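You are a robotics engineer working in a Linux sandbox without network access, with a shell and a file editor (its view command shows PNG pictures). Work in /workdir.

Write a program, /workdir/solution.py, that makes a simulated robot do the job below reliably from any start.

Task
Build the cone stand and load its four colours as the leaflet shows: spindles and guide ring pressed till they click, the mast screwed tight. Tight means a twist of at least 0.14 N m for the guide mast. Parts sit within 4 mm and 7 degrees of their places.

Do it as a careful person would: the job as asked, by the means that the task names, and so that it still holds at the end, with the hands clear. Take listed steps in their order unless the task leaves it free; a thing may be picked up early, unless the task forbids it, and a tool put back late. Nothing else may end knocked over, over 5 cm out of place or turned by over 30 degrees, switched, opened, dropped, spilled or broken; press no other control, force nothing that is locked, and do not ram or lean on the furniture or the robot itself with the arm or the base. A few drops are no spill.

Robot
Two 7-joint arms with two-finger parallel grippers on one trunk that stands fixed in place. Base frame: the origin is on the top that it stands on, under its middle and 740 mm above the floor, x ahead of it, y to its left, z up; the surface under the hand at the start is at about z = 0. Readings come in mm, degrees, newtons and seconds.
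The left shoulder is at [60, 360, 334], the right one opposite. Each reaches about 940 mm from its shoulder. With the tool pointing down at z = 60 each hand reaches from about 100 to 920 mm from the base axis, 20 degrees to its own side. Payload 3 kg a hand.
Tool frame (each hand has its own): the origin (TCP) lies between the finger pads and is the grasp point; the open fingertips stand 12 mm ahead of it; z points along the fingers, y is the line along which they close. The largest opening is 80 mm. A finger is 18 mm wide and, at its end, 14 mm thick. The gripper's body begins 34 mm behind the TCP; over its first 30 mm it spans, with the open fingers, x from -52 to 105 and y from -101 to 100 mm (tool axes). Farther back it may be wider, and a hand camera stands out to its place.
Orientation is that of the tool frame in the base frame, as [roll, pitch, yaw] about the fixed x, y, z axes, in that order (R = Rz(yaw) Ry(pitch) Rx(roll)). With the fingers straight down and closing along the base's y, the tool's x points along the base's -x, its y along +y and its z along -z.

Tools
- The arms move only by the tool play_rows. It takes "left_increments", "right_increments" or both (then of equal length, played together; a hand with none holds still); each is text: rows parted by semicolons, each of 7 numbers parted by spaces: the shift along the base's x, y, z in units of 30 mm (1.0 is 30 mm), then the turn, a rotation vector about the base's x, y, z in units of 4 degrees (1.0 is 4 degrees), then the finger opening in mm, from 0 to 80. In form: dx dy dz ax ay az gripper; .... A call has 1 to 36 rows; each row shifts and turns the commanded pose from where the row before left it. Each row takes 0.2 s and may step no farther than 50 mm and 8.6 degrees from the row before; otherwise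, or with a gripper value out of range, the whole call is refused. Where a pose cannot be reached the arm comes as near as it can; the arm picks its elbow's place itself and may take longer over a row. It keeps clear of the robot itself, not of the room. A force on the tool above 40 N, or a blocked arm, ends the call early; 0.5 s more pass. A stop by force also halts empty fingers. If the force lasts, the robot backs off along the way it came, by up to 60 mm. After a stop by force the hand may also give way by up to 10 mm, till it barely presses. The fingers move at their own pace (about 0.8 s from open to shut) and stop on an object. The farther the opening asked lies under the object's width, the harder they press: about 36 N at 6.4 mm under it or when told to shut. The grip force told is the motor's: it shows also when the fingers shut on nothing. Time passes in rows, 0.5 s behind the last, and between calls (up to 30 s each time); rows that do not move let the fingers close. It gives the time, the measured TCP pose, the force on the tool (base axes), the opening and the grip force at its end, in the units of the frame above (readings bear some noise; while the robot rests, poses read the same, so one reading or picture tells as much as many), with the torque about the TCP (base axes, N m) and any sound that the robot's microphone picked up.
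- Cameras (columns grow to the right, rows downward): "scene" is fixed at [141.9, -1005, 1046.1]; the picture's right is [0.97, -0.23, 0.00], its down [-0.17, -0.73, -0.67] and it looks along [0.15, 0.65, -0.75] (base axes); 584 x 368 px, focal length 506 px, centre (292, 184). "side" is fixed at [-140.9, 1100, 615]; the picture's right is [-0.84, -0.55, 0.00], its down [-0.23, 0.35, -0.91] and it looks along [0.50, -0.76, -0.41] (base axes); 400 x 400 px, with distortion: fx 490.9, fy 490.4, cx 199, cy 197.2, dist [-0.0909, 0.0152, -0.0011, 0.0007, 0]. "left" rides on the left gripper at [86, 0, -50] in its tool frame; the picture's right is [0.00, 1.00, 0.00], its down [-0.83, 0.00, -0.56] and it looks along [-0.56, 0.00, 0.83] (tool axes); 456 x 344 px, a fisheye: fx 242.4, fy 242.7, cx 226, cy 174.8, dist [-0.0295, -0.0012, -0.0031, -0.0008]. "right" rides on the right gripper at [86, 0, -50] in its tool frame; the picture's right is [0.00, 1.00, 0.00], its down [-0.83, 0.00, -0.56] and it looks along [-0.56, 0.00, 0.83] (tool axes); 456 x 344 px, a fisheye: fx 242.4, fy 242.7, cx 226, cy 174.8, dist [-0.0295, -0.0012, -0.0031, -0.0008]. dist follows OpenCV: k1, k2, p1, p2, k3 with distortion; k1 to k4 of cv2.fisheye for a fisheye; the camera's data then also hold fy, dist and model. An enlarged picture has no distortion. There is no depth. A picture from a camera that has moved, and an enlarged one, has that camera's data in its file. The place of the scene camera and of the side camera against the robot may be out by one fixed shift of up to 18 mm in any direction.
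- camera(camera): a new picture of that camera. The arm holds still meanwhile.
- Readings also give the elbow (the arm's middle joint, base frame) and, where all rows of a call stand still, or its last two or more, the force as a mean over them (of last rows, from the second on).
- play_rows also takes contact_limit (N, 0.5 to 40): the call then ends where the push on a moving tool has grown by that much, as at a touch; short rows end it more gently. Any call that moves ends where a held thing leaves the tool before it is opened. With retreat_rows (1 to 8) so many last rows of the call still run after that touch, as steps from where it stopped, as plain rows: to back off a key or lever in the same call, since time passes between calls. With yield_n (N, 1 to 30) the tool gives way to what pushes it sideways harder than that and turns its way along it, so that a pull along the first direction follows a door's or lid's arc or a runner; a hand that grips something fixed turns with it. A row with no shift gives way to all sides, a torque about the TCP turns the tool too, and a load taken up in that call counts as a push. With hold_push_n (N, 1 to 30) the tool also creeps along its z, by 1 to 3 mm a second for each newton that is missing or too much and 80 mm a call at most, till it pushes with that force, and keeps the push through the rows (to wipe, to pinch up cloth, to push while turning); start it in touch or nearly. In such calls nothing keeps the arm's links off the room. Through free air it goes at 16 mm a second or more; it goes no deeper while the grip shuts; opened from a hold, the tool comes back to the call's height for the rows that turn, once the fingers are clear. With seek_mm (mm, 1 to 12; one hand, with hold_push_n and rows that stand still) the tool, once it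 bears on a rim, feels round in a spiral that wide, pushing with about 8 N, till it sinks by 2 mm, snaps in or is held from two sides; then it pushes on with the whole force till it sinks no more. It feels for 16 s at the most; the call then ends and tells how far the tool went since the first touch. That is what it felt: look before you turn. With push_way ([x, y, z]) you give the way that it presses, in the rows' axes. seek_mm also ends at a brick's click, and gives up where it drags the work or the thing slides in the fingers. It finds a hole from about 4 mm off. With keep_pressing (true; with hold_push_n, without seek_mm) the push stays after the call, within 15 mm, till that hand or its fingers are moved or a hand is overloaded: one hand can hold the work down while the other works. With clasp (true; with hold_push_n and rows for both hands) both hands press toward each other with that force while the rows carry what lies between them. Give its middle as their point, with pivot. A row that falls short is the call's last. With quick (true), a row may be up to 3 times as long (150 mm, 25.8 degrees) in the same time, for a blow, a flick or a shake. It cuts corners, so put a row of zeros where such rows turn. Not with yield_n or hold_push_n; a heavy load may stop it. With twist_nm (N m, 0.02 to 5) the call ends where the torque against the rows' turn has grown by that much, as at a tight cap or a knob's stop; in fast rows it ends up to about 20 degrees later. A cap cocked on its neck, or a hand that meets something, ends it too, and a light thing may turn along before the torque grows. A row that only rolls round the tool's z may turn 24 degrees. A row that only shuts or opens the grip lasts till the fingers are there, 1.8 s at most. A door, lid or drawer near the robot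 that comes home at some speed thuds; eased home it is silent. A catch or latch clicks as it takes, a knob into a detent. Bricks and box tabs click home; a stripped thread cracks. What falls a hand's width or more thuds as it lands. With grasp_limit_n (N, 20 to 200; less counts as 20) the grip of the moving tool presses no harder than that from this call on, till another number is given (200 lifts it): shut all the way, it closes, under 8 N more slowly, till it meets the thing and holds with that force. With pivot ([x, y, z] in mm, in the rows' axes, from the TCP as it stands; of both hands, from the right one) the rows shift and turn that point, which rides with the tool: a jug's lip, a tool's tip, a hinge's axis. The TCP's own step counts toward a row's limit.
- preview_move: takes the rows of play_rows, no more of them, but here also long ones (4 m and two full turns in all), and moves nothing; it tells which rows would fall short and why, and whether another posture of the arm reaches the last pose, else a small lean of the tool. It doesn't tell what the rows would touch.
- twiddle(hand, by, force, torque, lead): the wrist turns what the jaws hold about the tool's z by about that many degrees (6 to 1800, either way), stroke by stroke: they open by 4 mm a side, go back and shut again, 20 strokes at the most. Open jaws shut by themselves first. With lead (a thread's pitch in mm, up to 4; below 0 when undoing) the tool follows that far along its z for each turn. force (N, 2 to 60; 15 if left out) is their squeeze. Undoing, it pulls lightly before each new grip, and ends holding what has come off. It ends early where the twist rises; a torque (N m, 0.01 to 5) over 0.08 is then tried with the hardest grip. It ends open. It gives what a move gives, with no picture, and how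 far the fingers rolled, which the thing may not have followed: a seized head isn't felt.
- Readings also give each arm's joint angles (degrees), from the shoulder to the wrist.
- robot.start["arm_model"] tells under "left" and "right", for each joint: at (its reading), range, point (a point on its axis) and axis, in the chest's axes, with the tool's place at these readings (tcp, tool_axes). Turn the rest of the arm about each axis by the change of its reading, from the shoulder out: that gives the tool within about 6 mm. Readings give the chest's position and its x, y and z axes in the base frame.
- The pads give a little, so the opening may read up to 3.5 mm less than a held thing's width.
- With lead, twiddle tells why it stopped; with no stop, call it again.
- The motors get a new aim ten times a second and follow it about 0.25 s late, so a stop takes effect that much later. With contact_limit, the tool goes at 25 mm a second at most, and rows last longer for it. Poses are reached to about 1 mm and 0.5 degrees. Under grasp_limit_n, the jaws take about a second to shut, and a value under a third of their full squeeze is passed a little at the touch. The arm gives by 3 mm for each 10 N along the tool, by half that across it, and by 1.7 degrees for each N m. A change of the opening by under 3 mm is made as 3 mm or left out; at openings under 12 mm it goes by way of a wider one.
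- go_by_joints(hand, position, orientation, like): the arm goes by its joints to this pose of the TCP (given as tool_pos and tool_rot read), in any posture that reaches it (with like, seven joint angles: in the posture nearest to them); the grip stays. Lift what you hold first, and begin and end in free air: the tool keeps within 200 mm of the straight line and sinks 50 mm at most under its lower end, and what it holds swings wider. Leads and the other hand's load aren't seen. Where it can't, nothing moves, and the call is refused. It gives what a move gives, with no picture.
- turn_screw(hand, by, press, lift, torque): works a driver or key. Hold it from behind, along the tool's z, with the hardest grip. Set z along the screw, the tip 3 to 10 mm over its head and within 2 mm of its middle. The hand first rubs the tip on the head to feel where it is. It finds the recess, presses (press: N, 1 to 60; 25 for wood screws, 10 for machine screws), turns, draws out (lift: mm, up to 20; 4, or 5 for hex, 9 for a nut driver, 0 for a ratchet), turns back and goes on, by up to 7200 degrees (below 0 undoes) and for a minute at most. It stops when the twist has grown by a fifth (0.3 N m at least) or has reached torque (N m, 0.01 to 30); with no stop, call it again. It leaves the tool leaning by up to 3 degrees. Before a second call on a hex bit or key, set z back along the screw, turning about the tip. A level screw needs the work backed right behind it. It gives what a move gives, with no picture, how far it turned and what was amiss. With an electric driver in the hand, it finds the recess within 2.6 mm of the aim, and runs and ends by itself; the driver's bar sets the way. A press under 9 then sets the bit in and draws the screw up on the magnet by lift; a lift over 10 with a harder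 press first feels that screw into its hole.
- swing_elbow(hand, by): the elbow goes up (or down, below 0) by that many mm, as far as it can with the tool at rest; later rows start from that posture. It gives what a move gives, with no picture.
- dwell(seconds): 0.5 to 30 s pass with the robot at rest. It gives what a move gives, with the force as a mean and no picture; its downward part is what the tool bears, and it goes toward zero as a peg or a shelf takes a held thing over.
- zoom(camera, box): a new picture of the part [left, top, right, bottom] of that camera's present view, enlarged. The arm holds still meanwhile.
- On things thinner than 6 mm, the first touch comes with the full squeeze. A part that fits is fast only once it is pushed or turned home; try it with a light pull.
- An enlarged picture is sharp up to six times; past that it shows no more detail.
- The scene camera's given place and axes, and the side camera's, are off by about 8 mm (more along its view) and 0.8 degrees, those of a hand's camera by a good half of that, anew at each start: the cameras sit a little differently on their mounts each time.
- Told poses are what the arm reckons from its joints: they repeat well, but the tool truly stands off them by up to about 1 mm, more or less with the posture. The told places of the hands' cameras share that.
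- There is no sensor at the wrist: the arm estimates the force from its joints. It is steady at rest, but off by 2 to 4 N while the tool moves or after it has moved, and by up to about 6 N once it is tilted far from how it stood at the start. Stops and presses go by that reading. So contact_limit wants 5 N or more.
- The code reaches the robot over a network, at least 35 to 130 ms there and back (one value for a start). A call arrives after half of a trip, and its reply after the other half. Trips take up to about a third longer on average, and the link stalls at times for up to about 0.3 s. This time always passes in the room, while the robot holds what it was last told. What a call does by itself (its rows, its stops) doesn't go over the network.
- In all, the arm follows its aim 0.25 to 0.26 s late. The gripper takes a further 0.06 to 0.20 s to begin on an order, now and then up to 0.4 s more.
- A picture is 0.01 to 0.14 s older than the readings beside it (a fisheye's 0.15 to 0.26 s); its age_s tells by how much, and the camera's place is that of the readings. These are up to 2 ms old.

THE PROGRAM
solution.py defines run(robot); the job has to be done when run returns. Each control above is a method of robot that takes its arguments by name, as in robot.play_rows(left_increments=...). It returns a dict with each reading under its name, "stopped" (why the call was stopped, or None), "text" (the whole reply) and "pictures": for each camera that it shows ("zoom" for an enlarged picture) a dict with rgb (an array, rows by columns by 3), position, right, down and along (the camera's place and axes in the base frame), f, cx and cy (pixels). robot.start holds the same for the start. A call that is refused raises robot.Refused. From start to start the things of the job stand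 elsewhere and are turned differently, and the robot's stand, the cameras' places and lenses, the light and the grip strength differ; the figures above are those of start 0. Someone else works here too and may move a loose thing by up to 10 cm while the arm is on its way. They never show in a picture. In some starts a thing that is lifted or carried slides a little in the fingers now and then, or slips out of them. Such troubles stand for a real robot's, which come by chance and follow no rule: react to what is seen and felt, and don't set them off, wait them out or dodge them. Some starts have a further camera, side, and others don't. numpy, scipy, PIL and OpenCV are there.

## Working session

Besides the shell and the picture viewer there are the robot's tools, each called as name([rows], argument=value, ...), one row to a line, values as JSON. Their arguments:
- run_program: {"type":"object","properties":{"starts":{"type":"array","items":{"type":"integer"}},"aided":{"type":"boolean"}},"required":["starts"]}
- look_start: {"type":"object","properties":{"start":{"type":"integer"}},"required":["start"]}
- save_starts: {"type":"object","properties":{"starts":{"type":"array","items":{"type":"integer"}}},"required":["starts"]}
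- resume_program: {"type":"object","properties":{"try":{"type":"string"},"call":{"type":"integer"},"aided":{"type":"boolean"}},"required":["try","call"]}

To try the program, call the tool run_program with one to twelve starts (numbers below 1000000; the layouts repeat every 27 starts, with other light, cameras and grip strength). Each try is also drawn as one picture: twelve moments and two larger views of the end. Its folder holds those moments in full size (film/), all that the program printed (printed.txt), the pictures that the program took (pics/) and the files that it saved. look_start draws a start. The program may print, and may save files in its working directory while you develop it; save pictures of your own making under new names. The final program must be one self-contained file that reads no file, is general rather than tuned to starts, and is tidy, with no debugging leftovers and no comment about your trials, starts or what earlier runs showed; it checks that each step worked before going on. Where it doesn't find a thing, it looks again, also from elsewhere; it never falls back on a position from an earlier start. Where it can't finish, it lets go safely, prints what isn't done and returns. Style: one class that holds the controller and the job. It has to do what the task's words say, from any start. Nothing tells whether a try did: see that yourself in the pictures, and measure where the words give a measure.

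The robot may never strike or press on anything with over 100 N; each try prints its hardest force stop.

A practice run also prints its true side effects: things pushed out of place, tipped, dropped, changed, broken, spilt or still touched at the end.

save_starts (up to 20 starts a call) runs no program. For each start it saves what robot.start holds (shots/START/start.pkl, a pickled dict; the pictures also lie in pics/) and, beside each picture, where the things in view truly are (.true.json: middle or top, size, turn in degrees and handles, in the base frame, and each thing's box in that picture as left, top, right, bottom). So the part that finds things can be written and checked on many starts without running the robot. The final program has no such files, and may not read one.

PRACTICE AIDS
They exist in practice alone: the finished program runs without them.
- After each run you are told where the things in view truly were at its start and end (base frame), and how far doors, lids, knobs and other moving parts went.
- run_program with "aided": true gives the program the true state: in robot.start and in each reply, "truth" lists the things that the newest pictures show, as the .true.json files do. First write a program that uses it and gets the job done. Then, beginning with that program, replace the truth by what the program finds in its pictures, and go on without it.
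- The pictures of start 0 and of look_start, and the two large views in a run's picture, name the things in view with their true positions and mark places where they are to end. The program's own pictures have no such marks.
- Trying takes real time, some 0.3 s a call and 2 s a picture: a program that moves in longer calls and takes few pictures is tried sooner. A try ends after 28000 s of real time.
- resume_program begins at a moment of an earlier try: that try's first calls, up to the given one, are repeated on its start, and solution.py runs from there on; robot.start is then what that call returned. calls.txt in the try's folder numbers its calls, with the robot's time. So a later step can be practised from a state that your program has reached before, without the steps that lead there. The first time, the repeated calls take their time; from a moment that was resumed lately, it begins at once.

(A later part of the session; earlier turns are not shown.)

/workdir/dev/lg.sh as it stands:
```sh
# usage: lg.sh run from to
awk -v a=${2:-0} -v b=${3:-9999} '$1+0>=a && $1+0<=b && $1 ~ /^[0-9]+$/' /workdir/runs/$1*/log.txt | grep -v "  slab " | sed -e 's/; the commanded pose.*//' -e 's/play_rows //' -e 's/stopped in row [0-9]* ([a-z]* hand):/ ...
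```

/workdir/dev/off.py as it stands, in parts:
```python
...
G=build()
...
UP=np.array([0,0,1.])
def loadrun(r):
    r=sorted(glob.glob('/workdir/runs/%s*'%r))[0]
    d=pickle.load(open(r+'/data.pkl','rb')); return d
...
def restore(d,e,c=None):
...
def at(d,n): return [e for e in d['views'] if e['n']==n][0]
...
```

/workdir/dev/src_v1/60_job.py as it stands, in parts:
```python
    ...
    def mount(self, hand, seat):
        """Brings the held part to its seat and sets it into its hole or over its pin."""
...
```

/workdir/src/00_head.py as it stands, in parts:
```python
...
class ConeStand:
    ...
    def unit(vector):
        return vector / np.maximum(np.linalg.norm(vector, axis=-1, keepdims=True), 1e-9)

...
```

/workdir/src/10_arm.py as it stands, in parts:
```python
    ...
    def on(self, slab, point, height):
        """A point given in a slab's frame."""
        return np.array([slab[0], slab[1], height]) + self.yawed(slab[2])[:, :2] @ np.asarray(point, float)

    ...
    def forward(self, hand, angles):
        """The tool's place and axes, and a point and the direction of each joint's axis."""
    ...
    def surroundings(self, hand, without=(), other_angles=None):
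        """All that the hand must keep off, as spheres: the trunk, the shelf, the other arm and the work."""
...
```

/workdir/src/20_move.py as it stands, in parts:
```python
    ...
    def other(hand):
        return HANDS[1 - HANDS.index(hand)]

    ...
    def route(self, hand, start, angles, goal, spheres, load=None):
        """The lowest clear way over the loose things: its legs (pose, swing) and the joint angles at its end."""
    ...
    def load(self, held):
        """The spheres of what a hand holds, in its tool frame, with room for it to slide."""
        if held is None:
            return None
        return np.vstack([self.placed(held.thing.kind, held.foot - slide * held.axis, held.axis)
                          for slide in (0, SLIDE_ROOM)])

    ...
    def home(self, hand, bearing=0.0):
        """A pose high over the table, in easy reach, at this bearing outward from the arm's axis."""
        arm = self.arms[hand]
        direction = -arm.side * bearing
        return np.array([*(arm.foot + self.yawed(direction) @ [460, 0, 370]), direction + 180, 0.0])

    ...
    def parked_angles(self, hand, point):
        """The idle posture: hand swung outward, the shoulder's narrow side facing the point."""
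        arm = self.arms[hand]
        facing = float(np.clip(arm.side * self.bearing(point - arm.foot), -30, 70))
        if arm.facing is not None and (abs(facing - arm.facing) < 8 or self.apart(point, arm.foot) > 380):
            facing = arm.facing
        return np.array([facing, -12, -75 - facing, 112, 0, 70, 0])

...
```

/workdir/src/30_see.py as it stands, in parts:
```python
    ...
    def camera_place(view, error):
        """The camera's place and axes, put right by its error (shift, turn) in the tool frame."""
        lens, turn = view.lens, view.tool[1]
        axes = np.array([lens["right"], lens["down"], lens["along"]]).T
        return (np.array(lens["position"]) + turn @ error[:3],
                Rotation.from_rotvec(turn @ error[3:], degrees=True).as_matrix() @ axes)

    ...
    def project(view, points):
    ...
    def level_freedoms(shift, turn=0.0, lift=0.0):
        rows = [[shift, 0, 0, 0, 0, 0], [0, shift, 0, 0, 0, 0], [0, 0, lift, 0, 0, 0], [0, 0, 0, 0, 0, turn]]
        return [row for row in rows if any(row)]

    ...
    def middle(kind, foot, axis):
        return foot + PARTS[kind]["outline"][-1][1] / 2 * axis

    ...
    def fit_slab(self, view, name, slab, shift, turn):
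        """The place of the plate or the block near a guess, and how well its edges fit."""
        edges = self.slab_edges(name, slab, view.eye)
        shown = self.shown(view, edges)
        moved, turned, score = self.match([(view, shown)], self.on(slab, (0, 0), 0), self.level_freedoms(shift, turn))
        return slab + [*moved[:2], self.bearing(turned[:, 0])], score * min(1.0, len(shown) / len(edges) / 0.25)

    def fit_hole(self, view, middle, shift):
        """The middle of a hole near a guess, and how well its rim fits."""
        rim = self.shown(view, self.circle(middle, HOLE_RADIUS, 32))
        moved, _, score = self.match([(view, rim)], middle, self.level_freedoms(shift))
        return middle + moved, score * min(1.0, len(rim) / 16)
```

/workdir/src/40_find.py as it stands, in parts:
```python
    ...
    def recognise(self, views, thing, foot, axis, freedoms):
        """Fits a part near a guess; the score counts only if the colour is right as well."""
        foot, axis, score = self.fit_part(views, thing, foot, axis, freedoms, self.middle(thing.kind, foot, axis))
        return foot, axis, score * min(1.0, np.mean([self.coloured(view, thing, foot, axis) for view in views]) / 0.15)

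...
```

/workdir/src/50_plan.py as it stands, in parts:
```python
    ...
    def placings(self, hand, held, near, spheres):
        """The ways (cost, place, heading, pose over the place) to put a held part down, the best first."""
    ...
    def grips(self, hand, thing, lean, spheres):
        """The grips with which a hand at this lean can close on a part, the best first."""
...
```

View /tmp/a.png

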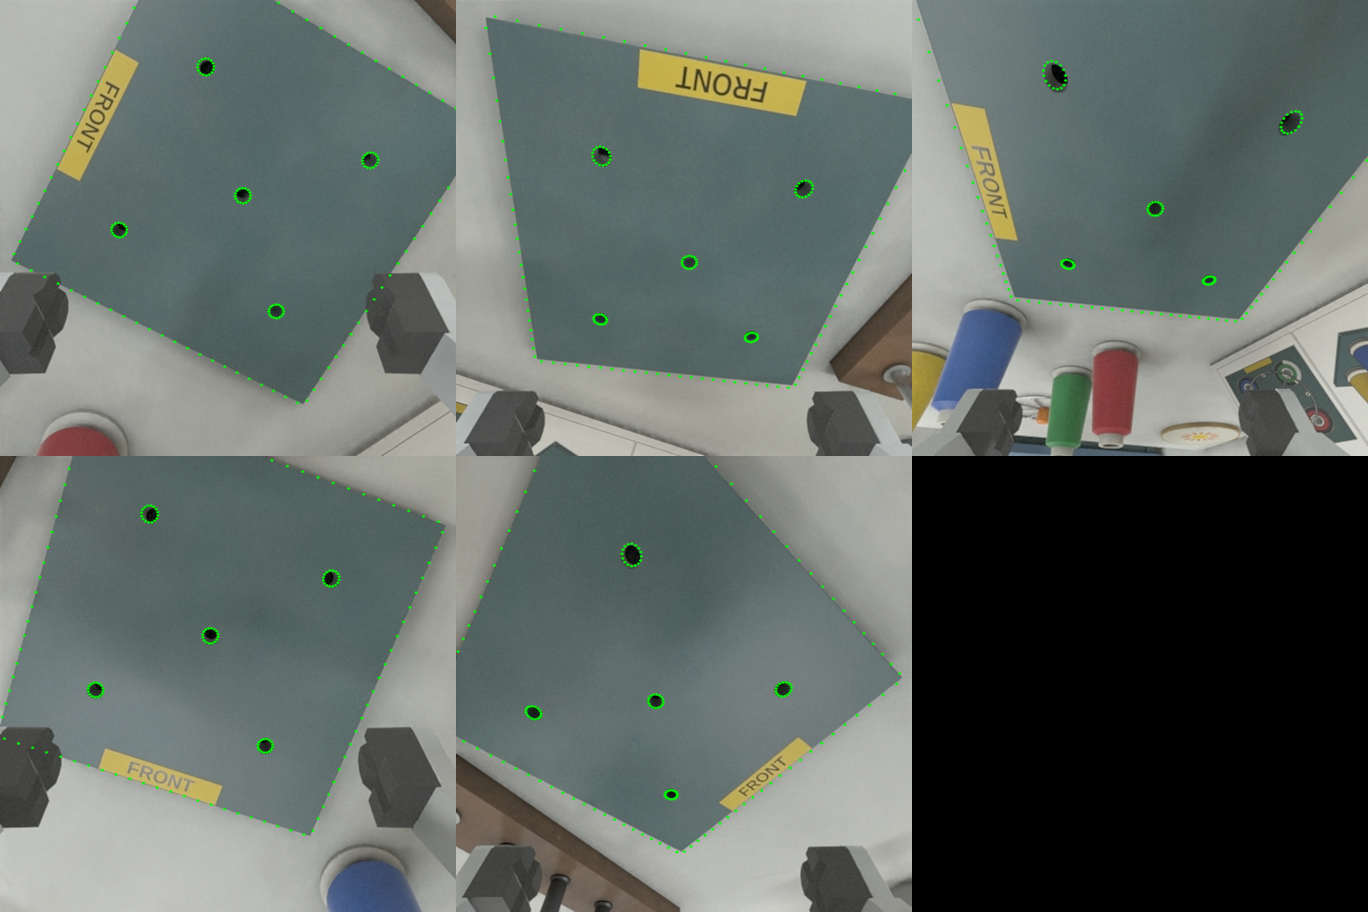

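```bash
cd /workdir; cat > dev/t17.py <<'E'
import sys; sys.path.insert(0,'dev')
from off import *
from scipy.optimize import least_squares
for run in sys.argv[1:]:
  d=loadrun(run)
  for hand in ('left','right'):
    sighted=[]; es=[e for e in d['views'] if e['tag']=='sight_holes' and e['hand']==hand][:5]
    if not es: continue
    for e in es:
        c,v=restore(d,e)
        slab,sc=c.fit_slab(v,'plate',c.slabs['plate'],20,4)
        fits=[(h,*c.fit_hole(v,c.on(slab,h,15),6)) for h in G['SLABS']['plate']['holes']]
        sighted+=[(v,h,c.project(v,p)) for h,p,s in fits if s>0.75]
    def misses(values,full=False):
        rows=[]
        for view,hole,pixel in sighted:
            view.eye,view.axes=c.camera_place(view,values[:6])
            point=c.on(values[6:9],hole,15)
            k=1+(values[9]/100 if full else 0)
            cen=c.project(view,view.eye+100*np.array(view.tool[1]@c.arms[hand].mount[1][:,2]))
            rows.append(((c.project(view,point)-cen)*k+cen-pixel)*np.linalg.norm(point-view.eye)/view.lens['f'])
        return np.r_[np.ravel(rows),0.03*values[:3],0.3*values[3:6]]
    fit=least_squares(misses,np.r_[np.zeros(6),c.slabs['plate']],loss='soft_l1',f_scale=0.4)
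    T=[t for t in es[0]['truth'] if 'base' in t['name']][0]
    print(run,hand,len(sighted),fit.x,'p85 %.2f rms %.2f'%(np.percentile(np.abs(fit.fun),85),fit.fun.std()),T['centre'][:2])
    if len(sys.argv)==2:
        print(fit.fun[:-6].reshape(5,-1))
        fit=least_squares(misses,np.r_[np.zeros(6),c.slabs['plate'],0],loss='soft_l1',f_scale=0.4,args=(True,))
        print(fit.x,fit.fun.std())
E
python dev/t17.py 023_start18; python dev/t17.py 023_start14 023_start15 023_start16 023_start17 023_start19 023_start20 023_start21 023_start22 023_start23
```

```text
023_start18 left 25 [ -4.65   0.63   0.64  -0.14  -0.38  -1.62 346.04  53.88  13.8 ] p85 1.26 rms 0.81 [345.0, 55.0]
[[-0.17 -0.33  0.44 -0.47 -0.06  0.26 -0.79 -1.69 -1.08  0.02]
 [ 0.63  0.    0.83  0.84  0.14  0.32  1.48 -0.07  0.32 -0.87]
 [-0.23  1.32 -0.38  2.1  -0.41  1.68  0.11  1.29 -0.33  1.16]
 [ 0.06 -1.41 -0.23 -2.13  0.72 -1.8  -0.68 -0.79  0.41 -0.97]
 [ 0.18 -0.05 -0.28 -0.03 -0.44  0.06  0.04  0.52  0.61  0.03]]
[ -9.33   0.63   4.15  -0.21   0.22  -1.54 346.17  53.82  13.77  -3.63] 0.6704411519592047
023_start14 left 25 [  0.84   2.38  -1.53   0.51   0.18  -0.13 334.29  11.03 -13.12] p85 0.28 rms 0.29 [335.0, 12.0]
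023_start14 right 25 [  2.14  -0.45   0.24   0.13  -0.13  -0.83 334.41  10.97 -12.76] p85 0.55 rms 0.37 [335.0, 12.0]
023_start15 left 25 [  0.17  -2.07  -4.15  -0.16   0.34  -0.18 321.46   0.32 -12.17] p85 0.47 rms 0.35 [321.0, 0.0]
023_start15 right 25 [ -3.43   3.34   5.5    0.23  -0.24  -0.13 320.96   0.59 -12.1 ] p85 0.32 rms 0.28 [321.0, 0.0]
023_start16 left 25 [ -4.62   3.49   5.81   0.52  -0.55   0.24 336.53  36.06   0.05] p85 0.35 rms 0.29 [336.0, 37.0]
023_start16 right 25 [ -1.69  -5.26   7.24   0.05  -0.18  -0.32 335.73  36.53   0.34] p85 0.39 rms 0.32 [336.0, 37.0]
023_start17 left 25 [  0.15  -2.62  -3.56  -0.08   0.26  -0.55 320.09 -20.92   0.51] p85 0.41 rms 0.32 [321.0, -20.0]
023_start17 right 25 [ -8.84   0.8    8.38   0.14  -0.06  -0.11 320.03 -19.49   0.55] p85 0.77 rms 0.53 [321.0, -20.0]
023_start19 left 21 [  1.54  -1.83  -8.66  -0.14   0.24   0.09 309.55  14.62 -18.36] p85 0.75 rms 0.51 [310.0, 14.0]
023_start19 right 24 [ -3.1    0.37  -6.02   0.28  -0.4   -0.17 310.33  13.77 -18.15] p85 0.42 rms 0.34 [310.0, 14.0]
023_start20 left 25 [  3.28  -2.     3.24  -0.22   0.65   0.17 310.45  -8.35  11.28] p85 0.33 rms 0.29 [310.0, -8.0]
023_start20 right 25 [  1.38   2.46   1.93   0.06   0.05   0.3  310.06  -7.3   11.43] p85 0.35 rms 0.28 [310.0, -8.0]
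023_start21 left 25 [  4.22   1.51  -4.33   0.44   0.87   0.08 329.43   5.   -26.96] p85 0.29 rms 0.20 [330.0, 6.0]
023_start21 right 25 [ -1.64  -1.35  -1.29   0.41   0.21  -0.29 329.04   5.64 -26.67] p85 0.24 rms 0.25 [330.0, 6.0]
023_start22 left 25 [ -0.88   1.33  -1.61   0.34   0.22   0.25 292.32  -0.84  -8.43] p85 0.40 rms 0.29 [292.0, -1.0]
023_start22 right 25 [  3.03  -4.32  -3.32  -0.13   0.31   0.32 291.92  -1.24  -8.53] p85 0.44 rms 0.36 [292.0, -1.0]
023_start23 left 25 [ -1.17   1.98  -6.07   0.28  -0.19  -0.21 314.89  18.33  -3.27] p85 0.48 rms 0.35 [316.0, 19.0]
023_start23 right 21 [ -6.55   2.55   9.86   0.43  -0.49  -0.53 315.59  19.89  -3.21] p85 0.51 rms 0.44 [316.0, 19.0]
```

```bash
cd /workdir; cat > dev/t18.py <<'E'
import sys; sys.path.insert(0,'dev')
from off import *
from scipy.optimize import least_squares
TN={'mast': 'guide mast', 'spindle': 'cone spindle', 'pad': 'felt pad', 'cone': 'embroidery cone', 'ring': 'guide ring'}
res={}
for run in sys.argv[1:]:
  d=loadrun(run)
  for hand in ('left','right'):
    sighted=[]; es=[e for e in d['views'] if e['tag']=='sight_holes' and e['hand']==hand][:5]
    if not es: continue
    for i,e in enumerate(es):
        c,v=restore(d,e)
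        slab,sc=c.fit_slab(v,'plate',c.slabs['plate'],20,4)
        fits=[(h,*c.fit_hole(v,c.on(slab,h,15),6)) for h in G['SLABS']['plate']['holes']]
        sighted+=[(i,v,h,c.project(v,p)) for h,p,s in fits if s>0.75]
    plate=c.slabs['plate']
    # measurements: pixel + true point
    meas=[]
    for e in d['views']:
        if e['hand']==hand and e['tag']=='look_closely':
            c2,v=restore(d,e)
            axis=v.axes[:,2]
            ts=[t for t in c2.things if t.foot is not None and t.axis[2]==1]
            t=min(ts,key=lambda t:np.linalg.norm(c2.unit(c2.middle(t.kind,t.foot,t.axis)-v.eye)-axis))
            foot,_,s=c2.recognise([v],t,t.foot,t.axis,c2.level_freedoms(12))
            mid=c2.middle(t.kind,foot,UP)
            T=min([q for q in e['truth'] if TN[t.kind] in q['name']],key=lambda q:np.linalg.norm(mid-q['centre']))
            if np.linalg.norm(mid-T['centre'])<5: meas.append((v,c2.unit(mid-v.eye)@v.axes,mid[2],np.array(T['centre'])))
    for name,(ps,pr,pv,fs) in dict(old=(0.03,0.3,None,0.4),mid=(0.08,0.8,None,0.4),tight=(0.15,1.5,None,0.6),nuis=(0.04,0.4,0.25,0.4),nuis2=(0.06,0.6,0.5,0.4)).items():
        def misses(values):
            rows=[]
            for i,view,hole,pixel in sighted:
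                view.eye,view.axes=c.camera_place(view,values[:6])
                point=c.on(values[6:9],hole,15)+(values[9+3*i:12+3*i] if pv else 0)
                rows.append((c.project(view,point)-pixel)*np.linalg.norm(point-view.eye)/view.lens['f'])
            return np.r_[np.ravel(rows),ps*values[:3],pr*values[3:6],(pv or 1)*values[9:]]
        fit=least_squares(misses,np.r_[np.zeros(6),plate,np.zeros(15*bool(pv))],loss='soft_l1',f_scale=fs)
        errs=[]
        for v,ray,z,T in meas:
            eye,axes=c.camera_place(v,fit.x[:6]); r=axes@ray; p=eye+r*(z-eye[2])/r[2]; errs.append((p-T)[:2])
        res.setdefault(name,[]).extend(errs)
        print(run,hand,name,fit.x[:9],'p85 %.2f'%np.percentile(np.abs(fit.fun),85),len(errs),'%.2f'%np.sqrt(np.mean(np.square(errs))*2) if errs else '')
for k,v in res.items(): print(k,np.sqrt(np.mean(np.square(v))*2),np.percentile(np.linalg.norm(v,axis=1),[90,100]))
E
python dev/t18.py 023_start18 023_start14 023_start15 023_start16 023_start17 023_start19 023_start20 023_start21 023_start22 023_start23 > /tmp/o.txt; grep -E "start1[789]|start23" /tmp/o.txt; tail -5 /tmp/o.txt
```

```text
023_start18 left old [ -4.65   0.63   0.64  -0.14  -0.38  -1.62 346.04  53.88  13.8 ] p85 1.26 0 
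023_start18 left mid [ -4.83   0.8    0.49  -0.11  -0.31  -1.58 346.05  53.89  13.77] p85 1.27 0 
023_start18 left tight [ -5.24   1.01   0.24  -0.09  -0.18  -1.48 346.03  53.91  13.68] p85 1.15 0 
023_start18 left nuis [ -3.36   2.53  -0.32  -0.11  -0.51  -0.57 346.15  53.69  12.88] p85 0.20 0 
023_start18 left nuis2 [ -3.39   2.4   -0.38  -0.1   -0.5   -0.67 346.21  53.57  12.98] p85 0.22 0 
023_start17 left old [  0.15  -2.62  -3.56  -0.08   0.26  -0.55 320.09 -20.92   0.51] p85 0.41 14 1.18
023_start17 left mid [  0.26  -2.52  -3.46  -0.06   0.22  -0.53 320.09 -20.92   0.49] p85 0.42 14 1.18
023_start17 left tight [  0.41  -2.34  -3.3   -0.03   0.16  -0.47 320.09 -20.93   0.44] p85 0.49 14 1.18
023_start17 left nuis [  1.18  -2.57  -3.4   -0.1    0.    -0.48 320.06 -21.     0.43] p85 0.16 14 1.20
023_start17 left nuis2 [  1.19  -2.48  -3.38  -0.1   -0.    -0.42 320.06 -21.     0.38] p85 0.19 14 1.22
023_start17 right old [ -8.84   0.8    8.38   0.14  -0.06  -0.11 320.03 -19.49   0.55] p85 0.77 3 1.14
023_start17 right mid [ -8.85   0.73   8.35   0.12  -0.05  -0.11 320.04 -19.49   0.55] p85 0.78 3 1.13
023_start17 right tight [ -8.83   0.67   8.3    0.09  -0.04  -0.1  320.04 -19.47   0.53] p85 0.80 3 1.12
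023_start17 right nuis [ -7.89   1.05   7.67   0.1   -0.1    0.09 319.92 -19.26   0.32] p85 0.27 3 1.26
023_start17 right nuis2 [ -7.76   0.95   7.85   0.11  -0.15  -0.   319.88 -19.24   0.41] p85 0.32 3 1.27
023_start19 left old [  1.54  -1.83  -8.66  -0.14   0.24   0.09 309.55  14.62 -18.36] p85 0.75 10 1.01
023_start19 left mid [  1.72  -1.61  -8.46  -0.08   0.17   0.09 309.55  14.61 -18.34] p85 0.74 10 1.02
023_start19 left tight [  1.88  -1.47  -8.24  -0.03   0.1    0.09 309.55  14.61 -18.32] p85 0.81 10 1.03
023_start19 left nuis [  2.65  -0.85  -8.68   0.03   0.03   0.31 309.55  14.63 -18.5 ] p85 0.34 10 1.09
023_start19 left nuis2 [  2.8   -0.96  -8.58   0.05  -0.03   0.21 309.56  14.58 -18.4 ] p85 0.36 10 1.11
023_start19 right old [ -3.1    0.37  -6.02   0.28  -0.4   -0.17 310.33  13.77 -18.15] p85 0.42 5 0.80
023_start19 right mid [ -3.19   0.26  -6.09   0.24  -0.37  -0.17 310.33  13.77 -18.17] p85 0.46 5 0.82
023_start19 right tight [ -3.42   0.16  -6.17   0.2   -0.31  -0.15 310.33  13.77 -18.18] p85 0.49 5 0.84
023_start19 right nuis [ -2.92   0.67  -6.12   0.31  -0.41  -0.05 310.34  13.71 -18.25] p85 0.19 5 0.76
023_start19 right nuis2 [ -2.88   0.56  -6.11   0.28  -0.43  -0.07 310.33  13.74 -18.24] p85 0.19 5 0.77
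023_start23 left old [ -1.17   1.98  -6.07   0.28  -0.19  -0.21 314.89  18.33  -3.27] p85 0.48 6 1.31
023_start23 left mid [ -1.19   1.87  -6.08   0.24  -0.18  -0.2  314.88  18.33  -3.28] p85 0.48 6 1.32
023_start23 left tight [ -1.25   1.67  -6.1    0.17  -0.17  -0.18 314.87  18.32  -3.33] p85 0.51 6 1.35
023_start23 left nuis [ -0.22   1.75  -6.12   0.23  -0.38  -0.25 314.87  18.25  -3.24] p85 0.15 6 1.38
023_start23 left nuis2 [ -0.21   1.8   -6.1    0.21  -0.39  -0.19 314.86  18.23  -3.3 ] p85 0.16 6 1.37
023_start23 right old [ -6.55   2.55   9.86   0.43  -0.49  -0.53 315.59  19.89  -3.21] p85 0.51 8 1.40
023_start23 right mid [ -6.7    2.38   9.7    0.37  -0.43  -0.52 315.59  19.89  -3.25] p85 0.58 8 1.40
023_start23 right tight [ -6.88   2.15   9.42   0.27  -0.34  -0.48 315.61  19.91  -3.32] p85 0.70 8 1.39
023_start23 right nuis [ -6.08   2.89   8.72   0.38  -0.37  -0.18 315.75  20.03  -3.56] p85 0.28 8 1.19
023_start23 right nuis2 [ -6.01   2.7    8.89   0.37  -0.41  -0.29 315.72  20.06  -3.46] p85 0.36 8 1.23
old 1.1476065494840335 [1.71 2.27]
mid 1.143443944849317 [1.69 2.27]
tight 1.1416291892615964 [1.69 2.28]
nuis 1.1336873828102778 [1.72 2.27]
nuis2 1.1362847232976316 [1.7  2.26]
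```

```bash
cd /workdir; cat > dev/t19.py <<'E'
import sys,itertools; sys.path.insert(0,'dev')
from off import *
d=loadrun('023_start16'); e=at(d,328); c,v=restore(d,e)
print([(t.name,t.foot,t.place and t.place.slab,t.done) for t in c.things if t.kind=='pad'])
for t in c.things:
    if t.kind=='pad' and t.place is None: th=t
for t in c.things:
    if t.kind=='pad' and t.place is not None: t.done=True
print(c.slabs, e['joints'], e['facing'])
for hand in ('left','right'):
    sc=c.surroundings(hand,[th],c.parked_angles(c.other(hand),th.foot))
    for lean in (0,12,22,32,42,-12,-22):
        g=c.grips(hand,th,lean,sc)
        print(hand,lean,len(g),[(round(x.heading),round(x.cost)) for x in g[:5]])
        for x in g[:2]:
            pl=list(itertools.islice(c.placings(hand,x.held,th.foot,sc),2))
            print('    ',[(round(p[0]),p[1].slab,p[3]) for p in pl], c.route(hand,x.over,x.angles,c.home(hand),sc,None)[0] is not None,[c.route(hand,x.over,x.angles,p[3],sc,c.load(x.held))[0] is not None for p in pl])
E
python dev/t19.py; W=200 sh dev/lg.sh 023_start16 230 275
```

```text
[('felt pad', array([385.4 ,  85.47,  15.  ]), 'plate', True), ('felt pad', array([385.53, -14.53,  15.  ]), 'plate', True), ('felt pad', array([285.4 ,  85.34,  15.  ]), 'plate', False), ('felt pad', array([22.32, 15.37,  0.  ]), None, False)]
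{'table': array([0., 0., 0.]), 'plate': array([335.47,  35.4 ,   0.08]), 'block': array([341.91, 197.08,   7.43]), 'sheet': array([524.23, -89.  ,   7.75])} {'right': array([  62.7,  -13.4, -137. ,  111.8,   -2.2,   70.3,    1.4]), 'left': array([ 30.9,  -9.7,  22.8, 165.3, -85.6,  23.3, -45.4])} {'right': np.float64(70.0), 'left': None}
left 0 0 []
left 12 0 []
left 22 0 []
left 32 0 []
left 42 0 []
left -12 0 []
left -22 0 []
right 0 0 []
right 12 0 []
right 22 0 []
right 32 0 []
right 42 0 []
right -12 0 []
right -22 0 []
232 hold spindle [10.9 0.1 58. ] -11.1 0.72 true-est [-0.4 -1.4 -0.7] tilt 1/1 w 13.3 34.9
233 pin hole [0.2 0.7 0. ] tip 0.61 [12.1 -0. 57.8]
236 set down [285.5 -14. 10.2]
237 ! right t=473 [286.4 -13.3 64.6] F [-3.8, -5.7, 20.7] T [-0.17, -0.08, -0.1] w 13.3 35.0 heard: snap
237 pressed [285.6 -13.8 5.5]
239 off pose right [ 0.2 0. -7.9 0. 0.1] [-3.0, 0.2, -1.5] [ 55.9 0.4 -0.8 160.1 -12.8 9. 22.3]
242 seat fit [-0.2 0.4 0.7] 0.73 true-est [0.5 0.4 0. ] tilt 0/0
242 GRIP felt pad [268.5 294.2 0. ] left 150 32 4 c8 t=479
254 close [276. 293.7 0. ] 0.67 true-est [-1. 0.3 0.5] tilt 0/0
257 ! left t=519 [277.6 292.9 16.9] F [0.2, -1.9, -1.1] T [0.11, 0.16, 0.08] w 52.4 1.1 the held thing left the tool
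258 picked 52.4 1.2
261 hold pad [-9.5 -0.6 16.6] 32.0 0.70 true-est [-1.4 1.5 2.1] tilt 0/0 w 52.4 1.7
261 to plate [50. 50.] 0.0 [180. 32.]
268 hold pad [-8.1 -0.9 16.7] 31.8 0.75 true-est [-1. 0.5 1.7] tilt 0/0 w 52.4 2.0
270 set down [387.1 85.4 40.5]
274 seat fit [-0.5 -0.1 -1.8] 0.89 true-est [-2. 0.4 0.5] tilt 0/0
274 GRIP felt pad [440.8 307.5 0. ] left 135 12 4 c1 t=542
```

```bash
cd /workdir; grep -h refound runs/023*/log.txt | cut -c1-200; grep refound runs/023_start16/log.txt; for s in 15 17 20 22; do echo == $s; W=190 sh dev/lg.sh 023_start$s | grep -B4 -A7 TROUBLE | head -60; done
```

```text
253   refound [('felt pad', array([241. , 384.9,   0. ]))]
307   refound [('red cone', array([ 404.7, -185.7,    0. ]))]
416   refound [('blue cone', array([ 316.8, -206.5,    0. ]))]
 86   refound [('felt pad', array([440.8, 307.5,   0. ])), ('felt pad', array([256.6, 424.2,   0. ]))]
 88   refound [('felt pad', array([409.5, 406. ,   0. ]))]
323   refound [('felt pad', array([121.8, 196.7,   0. ]))]
387   refound [('felt pad', array([409.4, 406.5,   0. ]))]
207   refound [('felt pad', array([293.9, 412.4,   0. ]))]
326   refound [('felt pad', array([437.3, 294. ,   0. ]))]
318   refound [('felt pad', array([251.2, 111.3,   0. ]))]
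351   refound [('felt pad', array([280. , 425.2,   0. ]))]
665   refound [('yellow cone', array([ 253.6, -257.7,    0. ]))]
678   refound [('green cone', array([ 348.8, -285.7,    0. ]))]
739   refound [('green cone', array([ 339.2, -291.3,    0. ]))]
826   refound [('guide ring', array([ 357. , -445.4,    0. ]))]
457   refound [('blue cone', array([ 213.3, -161.3,    0. ]))]
 86   refound [('felt pad', array([440.8, 307.5,   0. ])), ('felt pad', array([256.6, 424.2,   0. ]))]
== 15
232 seat fit [-0.1 0.8 0.6] 0.76 true-est [-0.2 0.2 0. ] tilt 0/0
232 GRIP felt pad [298.6 333. 0. ] right 255 12 4 c16 t=464
240 close [296.6 335.7 0. ] 0.71 true-est [ 0.4 -0.7 0.5] tilt 0/0
244 picked 52.2 0.0
247 TROUBLE lose the felt pad slipped out of the right hand fit 0.18
253 refound [('felt pad', array([241. , 384.9, 0. ]))]
253 FOUND felt pad [241. 384.9 0. ] [0.0, 0.0, 1.0] None 0.29 true-est [-2. 3.1 0.5] tilt 0/0
253 GRIP felt pad [241. 384.9 0. ] left 195 32 4 c14 t=496
268 close [240.7 388. 0. ] 0.70 true-est [-1.7 -0. 0.5] tilt 0/0
271 ! left t=540 [242.6 388.2 17.3] F [0.2, -0.9, 0.2] T [-0.05, 0.19, -0.2] w 52.4 1.9 the held thing left the tool
272 picked 52.4 1.2
275 hold pad [-9.1 0.2 16.3] 33.3 0.77 true-est [-2.2 -0.9 2. ] tilt 0/1 w 52.4 1.5
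--
393 GRIP yellow cone [ 196. -234.4 0. ] left 105 0 76 c38 t=730
401 close [ 201.9 -231.2 0. ] 0.75 true-est [-0.9 0.2 0. ] tilt 0/0
403 ! left t=744 [ 201.6 -231.1 110.1] F [1.0, -2.7, 0.4] T [0.18, 0.11, 0.19] w 66.2 0.1 left hand out of reach, approached as far as the arm can: row 2 (row 2: the arm would meet the robot
403 off pose left [-0.3 0.1 30.6 -0.2 -0.3] [1.0, -2.7, 0.4] [ 61.3 29.2 15.6 114.6 -12.6 37.4 9.7]
403 TROUBLE grasp the left hand met something on its way down to the yellow cone fit 0.75
404 GRIP yellow cone [ 201.9 -231.2 0. ] right 225 32 76 c12 t=746
416 refound [('blue cone', array([ 316.8, -206.5, 0. ]))]
417 close [ 201.6 -231. 0. ] 0.79 true-est [-0.6 0. 0. ] tilt 0/0
421 picked 42.1 31.9
424 hold cone [-41.9 0.1 66.9] 33.3 0.71 true-est [-1.6 -1.3 -0. ] tilt 0/1 w 42.1 31.8
424 to plate [ 50. -50.] 0.0 [153.1 33.3]
431 hold cone [-40.5 0.4 67.7] 32.1 0.77 true-est [-0.3 -0.6 -0.4] tilt 2/1 w 42.1 31.9
== 17
299 seat fit [-0.2 0.7 -2.2] 0.90 true-est [0.6 1.4 0.5] tilt 0/0
299 GRIP felt pad [209.6 244.7 0. ] left 120 32 4 c19 t=627
307 close [208.1 242.5 0. ] 0.69 true-est [0.9 0.5 0.5] tilt 0/0
311 picked 52.8 0.0
314 TROUBLE lose the felt pad slipped out of the left hand fit 0.16
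323 refound [('felt pad', array([121.8, 196.7, 0. ]))]
323 FOUND felt pad [121.8 196.7 0. ] [0.0, 0.0, 1.0] None 0.38 true-est [1.2 1.3 0.5] tilt 0/0
323 GRIP felt pad [121.8 196.7 0. ] left 120 42 4 c12 t=665
330 close [123.1 197.1 0. ] 0.70 true-est [-0.1 0.9 0.5] tilt 0/0
333 ! left t=683 [124.6 195.2 16.9] F [0.6, -0.2, -1.0] T [0.1, 0.18, 0.19] w 49.8 1.1 the held thing left the tool
335 TROUBLE grasp the fingers missed the felt pad fit 0.70
336 GRIP felt pad [123.1 197.1 0. ] left 90 42 4 c24 t=692
344 close [121.2 200.2 0. ] 0.67 true-est [0.8 0.8 0.5] tilt 0/0
348 picked 52.6 0.2
351 hold pad [-11.8 -1. 14.3] 41.3 0.79 true-est [0.9 2.2 0.9] tilt 0/1 w 52.8 1.5
351 to plate [-50. 50.] 0.0 [ 0.6 41.3]
358 hold pad [-12.5 0.8 15.5] 43.1 0.84 true-est [2.2 0.6 2.2] tilt 1/2 w 52.8 0.5
360 set down [268.8 29.1 39.5]
--
364 GRIP felt pad [409.5 406. 0. ] left 195 12 4 c0 t=736
372 close [409.8 405.6 0. ] 0.73 true-est [0.2 0.4 0.5] tilt 0/0
375 ! left t=761 [410.3 405.9 15.5] F [0.5, 2.7, -1.1] T [-0.31, 0.26, 0.05] w 50.0 3.6 the held thing left the tool
376 picked 52.6 2.0
379 TROUBLE lose the felt pad slipped out of the left hand fit 0.17
387 refound [('felt pad', array([409.4, 406.5, 0. ]))]
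387 FOUND felt pad [409.4 406.5 0. ] [0.0, 0.0, 1.0] None 0.00 true-est [ 0.6 -0.5 0.5] tilt 0/0
387 GRIP felt pad [409.4 406.5 0. ] left 165 12 4 c12 t=778
392 close [409.6 405.8 0. ] 0.70 true-est [0.4 0.2 0.5] tilt 0/0
396 picked 52.2 1.3
399 hold pad [-3.4 -1.2 15.3] 8.8 0.66 true-est [0.8 1.4 0.2] tilt 0/3 w 52.2 1.4
399 to plate [-50. -50.] 0.0 [90.5 8.8]
== 20
304 seat fit [-0.5 0.2 -1.7] 0.91 true-est [-2. 1.1 0.5] tilt 0/0
304 GRIP felt pad [397.3 300.8 0. ] left 180 12 4 c0 t=614
311 close [389.9 300.7 0. ] 0.74 true-est [-0.9 0.3 0.5] tilt 0/0
315 picked 52.5 0.0
318 TROUBLE lose the felt pad slipped out of the left hand fit 0.31
326 refound [('felt pad', array([437.3, 294. , 0. ]))]
326 FOUND felt pad [437.3 294. 0. ] [0.0, 0.0, 1.0] None 0.00 true-est [0.7 2. 0.5] tilt 0/0
326 GRIP felt pad [437.3 294. 0. ] right 180 -12 4 c2 t=649
339 close [437. 296.6 0. ] 0.69 true-est [ 1. -0.6 0.5] tilt 0/0
343 picked 52.5 1.7
346 hold pad [ 2.2 -1. 15.2] -14.1 0.66 true-est [ 0.8 0. -0.9] tilt 0/2 w 52.5 1.1
346 to plate [ 50. -50.] 0.0 [296.2 -14.1]
== 22
655 picked 41.7 42.3
658 hold cone [-0.1 1.4 79.4] -0.0 0.73 true-est [-1.1 -0.2 0.4] tilt 1/0 w 41.7 42.7
658 to plate [ 50. -50.] 0.0 [80.8 -0. ]
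659 ! left t=1227 [ 264.7 -250. 155.3] F [-1.8, 1.1, -1.6] T [-0.12, -0.12, 0.02] w 3.3 0.2 the held thing left the tool
660 TROUBLE lose the yellow cone slipped out of the left hand fit 0.73
665 refound [('yellow cone', array([ 253.6, -257.7, 0. ]))]
665 FOUND yellow cone [ 253.6 -257.7 0. ] [0.0, 0.0, 1.0] None 0.00 true-est [-0.6 -0.3 0. ] tilt 0/0
665 GRIP yellow cone [ 253.6 -257.7 0. ] right 195 32 76 c24 t=1234
678 refound [('green cone', array([ 348.8, -285.7, 0. ]))]
679 close [ 254.4 -258. 0. ] 0.78 true-est [-1.4 -0. 0. ] tilt 0/0
683 picked 42.0 41.9
686 hold cone [-42.1 -0. 66.5] 33.5 0.75 true-est [-2.1 -0.2 -0.2] tilt 0/2 w 42.0 41.5
--
717 picked 42.0 41.6
720 hold cone [ 0.9 1.3 78.8] -0.2 0.73 true-est [-0.7 -1. 0. ] tilt 0/0 w 42.0 42.3
720 to plate [-50. 50.] 0.0 [171.6 -0.2]
721 ! left t=1350 [ 348.8 -283.3 196.5] F [-0.2, -0.7, -2.9] T [0.13, 0.01, -0.08] w 0.0 32.9 the held thing left the tool
722 TROUBLE lose the green cone slipped out of the left hand fit 0.73
739 refound [('green cone', array([ 339.2, -291.3, 0. ]))]
739 FOUND green cone [ 339.2 -291.3 0. ] [0.0, 0.0, 1.0] None 0.83 true-est [-1.2 0.3 0. ] tilt 0/0
739 GRIP green cone [ 339.2 -291.3 0. ] right 195 22 76 c2 t=1389
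744 close [ 339.6 -290.8 0. ] 0.74 true-est [-1.6 -0.2 0. ] tilt 0/0
748 picked 42.3 42.4
751 hold cone [-30.2 -0.3 71.7] 24.0 0.72 true-est [-1.1 -0.5 -0.7] tilt 0/2 w 42.3 41.9
751 to plate [-50. 50.] 0.0 [-8.4 24. ]
--
799 seat fit [-0.3 0. 1.2] 0.79 true-est [-1.6 -0.7 0. ] tilt 0/0
799 GRIP guide ring [ 360.9 -442.8 0. ] right 165 12 17 c5 t=1502
810 close [ 357.7 -445.7 0. ] 0.68 true-est [-1.7 -0.3 0. ] tilt 0/0
814 picked 21.3 42.1
817 TROUBLE lose the guide ring slipped out of the right hand fit 0.68
818 ! right t=1548 [ 358.9 -445.3 66.9] F [0.2, 0.9, -0.4] T [-0.11, 0.31, 0.05] w 0.0 32.8 the held thing left the tool
826 refound [('guide ring', array([ 357. , -445.4, 0. ]))]
826 FOUND guide ring [ 357. -445.4 0. ] [0.0, 0.0, 1.0] None 0.14 true-est [-2. -0.6 0. ] tilt 0/0
826 GRIP guide ring [ 357. -445.4 0. ] right 135 12 17 c19 t=1559
831 close [ 357. -447.1 0. ] 0.68 true-est [-2. 1.1 0. ] tilt 0/0
835 picked 21.0 41.9
838 hold ring [-3.5 1. 20.8] 11.7 0.71 true-est [-2.1 0.1 0.4] tilt 0/0 w 21.0 42.3
```

```bash
cd /workdir; grep -h -A1 "meet the robot" runs/02*/log.txt | grep "off pose" | cut -c1-150 | head -40; grep -h "meet the robot" runs/023_start14/log.txt | head -2 | cut -c100-600; cat > dev/t20.py <<'E'
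import sys,itertools; sys.path.insert(0,'dev')
from off import *
d=loadrun('023_start14'); e=at(d,437); c,v=restore(d,e)
print(e['joints'],e['facing'])
_,_,P,A=c.forward('right',e['joints']['right']); print(P)
for j in ([63.8,36.5,17.3,102.5,-15.1,43.3,-46],[64.5,36.3,16.5,102.8,-14.6,42.8,-76.2],[74.7,31.1,4.6,112.2,6.7,26,-32.4],[72.8,36,2.2,91.3,19.5,65.7,49.8],[61.3,29.2,15.6,114.6,-12.6,37.4,9.7]):
    p,t,pts,ax=c.forward('left',np.array(j,float)); print(p,'elbow',pts[3],'wrist',pts[5])
    def segd(a,b,c0,d0):
        s=np.linspace(0,1,60)[:,None]; X=a+s*(b-a); Y=c0+s*(d0-c0); D=np.linalg.norm(X[:,None]-Y,axis=2); i,k=np.unravel_index(D.argmin(),D.shape); return '%.0f(%.1f,%.1f)'%(D.min(),s[i,0],s[k,0])
    print('   forearm-post',segd(pts[3],pts[5],np.array([0,0,0.]),np.array([0,0,700.])),'forearm-Rupper',segd(pts[3],pts[5],P[1],P[3]),'hand-Rupper',segd(pts[5],p,P[1],P[3]),'hand-col',segd(pts[5],p,P[1]*[1,1,0],P[1]),'fore-Rfore',segd(pts[3],pts[5],P[3],P[5]),'upper-post',segd(pts[1],pts[3],np.array([0,0,0.]),np.array([0,0,700.])))
E
python dev/t20.py
```

```text
219   off pose right [ 0.2  0.1 48.6  0.2  0.2] [0.2, 0.2, -0.3] [68.8 48.1  5.7 86.   7.5 53.  52.8]
361   off pose left [ 0.1  0.3 37.7  0.2  0. ] [-0.9, 0.3, 1.8] [ 65.6  29.1  11.4 112.7  -8.6  39.    7.5]
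423   off pose left [ 3.  -0.5  6.4 -0.   0.1] [0.8, 3.5, 0.9] [73.2 39.3  1.2 93.9 -1.2 46.9 -0.1]
424   off pose left [ 3.  -0.4  6.2 -0.   0.1] [0.9, 3.7, 0.8] [73.2 39.3  1.2 93.9 -1.2 46.9 -0.1]
439   off pose left [ 0.3 -0.4 29.8  0.1  0.1] [2.1, 0.3, 1.2] [ 63.8  36.5  17.3 102.5 -15.1  43.3 -46. ]
451   off pose left [-0.6  0.3 28.4  0.1  0.1] [0.2, -1.1, 2.3] [ 64.5  36.3  16.5 102.8 -14.6  42.8 -76.2]
463   off pose left [ 0.3 -0.6 37.9 -0.1 -0.1] [0.2, 0.9, 2.3] [ 74.7  31.1   4.6 112.2   6.7  26.  -32.4]
469   off pose left [-0.2  0.9 18.3  0.2  0.3] [2.3, 0.0, -0.1] [72.8 36.   2.2 91.3 19.5 65.7 49.8]
475   off pose left [-0.3  0.7 19.3 -0.2 -0.3] [1.5, 0.1, -0.8] [  70.3   36.1    5.4   91.3   17.6   65.4 -129.4]
485   off pose left [ 0.3 -0.6 29.9  0.3 -0.1] [-0.4, 0.2, 1.0] [ 64.5  36.4  16.5 102.5 -14.2  43.2 -46.4]
497   off pose left [-0.2  0.3 28.5 -0.1  0.2] [0.7, 0.8, 0.9] [ 64.7  36.4  16.3 102.7 -14.4  42.9 -76.4]
403   off pose left [-0.3  0.1 30.6 -0.2 -0.3] [1.0, -2.7, 0.4] [ 61.3  29.2  15.6 114.6 -12.6  37.4   9.7]
.1 left hand out of reach, approached as far as the arm can: row 2 (row 2: the arm would meet the robot's body; short by 11.0 mm and 0.0 degrees)
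 0.1 left hand out of reach, approached as far as the arm can: row 2 (row 2: the arm would meet the robot's body; short by 10.0 mm and 0.0 degrees)
{'right': array([  33.7,  -11.6, -108.8,  112.1,    0.3,   69.9,   -0.2]), 'left': array([ 65.4,  32.6,  15.5, 103. , -11.7,  46. , -48.1])} {'right': np.float64(33.478777609889704), 'left': None}
[[  60.1  -359.9   334.2 ]
 [  60.1  -359.9   334.2 ]
 [   7.24 -395.18  643.83]
 [  28.93 -474.65  638.45]
 [ 141.92 -839.4   546.73]
 [ 141.92 -839.4   546.73]
 [ 182.78 -908.17  433.59]]
[ 178.68 -284.68  109.24] elbow [149.03 123.83 541.4 ] wrist [ 176.72 -196.84  316.34]
   forearm-post 159(0.3,0.7) forearm-Rupper 201(1.0,0.0) hand-Rupper 196(0.2,0.0) hand-col 140(1.0,0.3) fore-Rfore 450(1.0,0.0) upper-post 194(1.0,0.8)
[ 178.6  -284.36  108.68] elbow [146.93 123.65 542.08] wrist [ 175.8  -195.83  315.47]
   forearm-post 157(0.3,0.7) forearm-Rupper 202(1.0,0.0) hand-Rupper 196(0.2,0.0) hand-col 141(1.0,0.3) fore-Rfore 451(1.0,0.0) upper-post 192(1.0,0.8)
[ 179.02 -283.93  117.84] elbow [115.35 133.03 562.34] wrist [ 163.24 -159.31  304.46]
   forearm-post 135(0.4,0.7) forearm-Rupper 228(1.0,0.0) hand-Rupper 213(0.4,0.0) hand-col 141(1.0,0.4) fore-Rfore 479(1.0,0.0) upper-post 176(1.0,0.8)
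[ 180.83 -283.49  161.25] elbow [131.7  118.04 541.43] wrist [ 222.67 -225.67  374.59]
   forearm-post 158(0.2,0.7) forearm-Rupper 215(1.0,0.0) hand-Rupper 188(0.5,0.0) hand-col 143(1.0,0.5) fore-Rfore 411(1.0,0.0) upper-post 177(1.0,0.8)
[ 200.83 -231.59  110.65] elbow [147.97 153.41 571.31] wrist [ 192.55 -142.64  317.1 ]
   forearm-post 169(0.4,0.7) forearm-Rupper 255(1.0,0.0) hand-Rupper 247(0.3,0.0) hand-col 190(1.0,0.3) fore-Rfore 490(1.0,0.0) upper-post 213(1.0,0.8)
```

```bash
cd /workdir; cat > dev/t20.py <<'E'
import sys,itertools,re,glob; sys.path.insert(0,'dev')
from off import *
d=loadrun('023_start14'); e=at(d,437); c,v=restore(d,e)
B=[('right',[68.8,48.1,5.7,86.,7.5,53.,52.8]),('left',[65.6,29.1,11.4,112.7,-8.6,39.,7.5]),('left',[73.2,39.3,1.2,93.9,-1.2,46.9,-0.1])]+[('left',j) for j in ([63.8,36.5,17.3,102.5,-15.1,43.3,-46],[64.5,36.3,16.5,102.8,-14.6,42.8,-76.2],[74.7,31.1,4.6,112.2,6.7,26,-32.4],[72.8,36,2.2,91.3,19.5,65.7,49.8],[70.3,36.1,5.4,91.3,17.6,65.4,-129.4],[61.3,29.2,15.6,114.6,-12.6,37.4,9.7])]
def feats(h,j):
    p,t,pts,ax=c.forward(h,np.array(j,float)); el,wr,sd=pts[3],pts[5],ax[5]
    s=np.linspace(0,1,30)[:,None]
    def cyl(X): r=np.hypot(X[:,0],X[:,1]); i=r.argmin(); return r[i],X[i,2]
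    def post(X):
        a=np.array([-3,0,115.]);b=np.array([-200,0,1040.]);u=(b-a)/np.linalg.norm(b-a); return np.linalg.norm(np.cross(X-a,u),axis=1).min()
    F=el+s*(wr-el); Fb=(el+wr)/2+70*sd+s*(wr-el)/2; E=el+(2*s-1)*55*ax[3]
    return np.r_[cyl(F),cyl(Fb),cyl(E),post(F),p]
for h,j in B: print(h,feats(h,j).round())
ok=[]
for r in glob.glob('runs/023*'):
    d=loadrun(r[5:])
    for e in d['views']:
        ok.append((feats(e['hand'],e['joints'][e['hand']]),e['hand'],r,e['n']))
ok.sort(key=lambda o:o[0][0])
for o in ok[:25]: print(o[1],o[0].round(),o[2][-7:],o[3])
E
python dev/t20.py
```

```text
right [174. 456. 170. 392. 126. 488. 243. 232. 306.  64.]
left [ 162.  469.  234.  447.  160.  576.  233.  202. -239.  117.]
left [ 158.  485.  250.  425.  123.  527.  233.  247. -302.  117.]
left [ 159.  464.  236.  429.  148.  551.  229.  179. -285.  109.]
left [ 157.  464.  234.  429.  146.  551.  228.  179. -284.  109.]
left [ 135.  465.  206.  426.  137.  565.  206.  179. -284.  118.]
left [ 158.  501.  238.  438.  130.  543.  236.  181. -283.  161.]
left [ 163.  501.  242.  437.  135.  544.  241.  179. -284.  162.]
left [ 169.  457.  240.  444.  169.  579.  238.  201. -232.  111.]
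right [ 79. 575.   9. 580. 212. 627. 176.  69. 110. 316.] start22 118
right [ 83. 594.  13. 601. 220. 632. 183.  59. 112. 350.] start19 117
left [ 123.  408.  193.  403.  227.  635.  181.  144. -119.  143.] start17 497
left [ 123.  408.  193.  403.  227.  635.  181.  144. -119.  143.] start17 498
left [129. 508. 199. 504. 258. 647. 210. 133. -63. 230.] start19 126
left [ 130.  403.  200.  403.  210.  627.  186.  156. -124.  125.] start17 505
left [130. 508. 200. 504. 259. 647. 211. 133. -63. 230.] start22 127
left [ 135.  472.  205.  444.  145.  575.  208.  180. -284.  143.] start14 460
left [ 135.  472.  205.  444.  145.  575.  208.  180. -284.  143.] start14 461
right [145. 487. 158. 447. 108. 517. 221. 193. 303. 119.] start23 248
right [145. 487. 158. 447. 108. 517. 221. 193. 303. 119.] start23 249
left [ 147.  469.  217.  469.  180.  602.  218.  175. -212.  142.] start19 574
left [ 147.  469.  217.  469.  180.  602.  218.  175. -212.  142.] start19 575
right [148. 465. 172. 402. 101. 485. 218. 198. 306.  63.] start23 256
right [150. 449.  80. 441. 302. 657. 217. 164. -18. 201.] start22 181
right [150. 436.  81. 427. 181. 605. 213. 189. 209. 133.] start20 221
right [150. 436.  81. 427. 181. 605. 213. 189. 209. 133.] start20 222
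right [151. 439.  82. 420. 177. 601. 213. 189. 211. 125.] start20 229
left [ 153.  486.  228.  453.  151.  566.  227.  180. -283.  142.] start14 436
left [ 153.  486.  228.  453.  151.  566.  227.  180. -283.  142.] start14 437
left [ 153.  456.  223.  461.  175.  595.  222.  180. -211.  125.] start19 582
left [ 155.  478.  230.  453.  153.  565.  229.  179. -284.  142.] start14 494
left [ 155.  478.  230.  453.  153.  565.  229.  179. -284.  142.] start14 495
left [ 155.  478.  230.  454.  154.  566.  229.  179. -284.  143.] start14 448
left [ 155.  478.  230.  454.  154.  566.  229.  179. -284.  143.] start14 449
```

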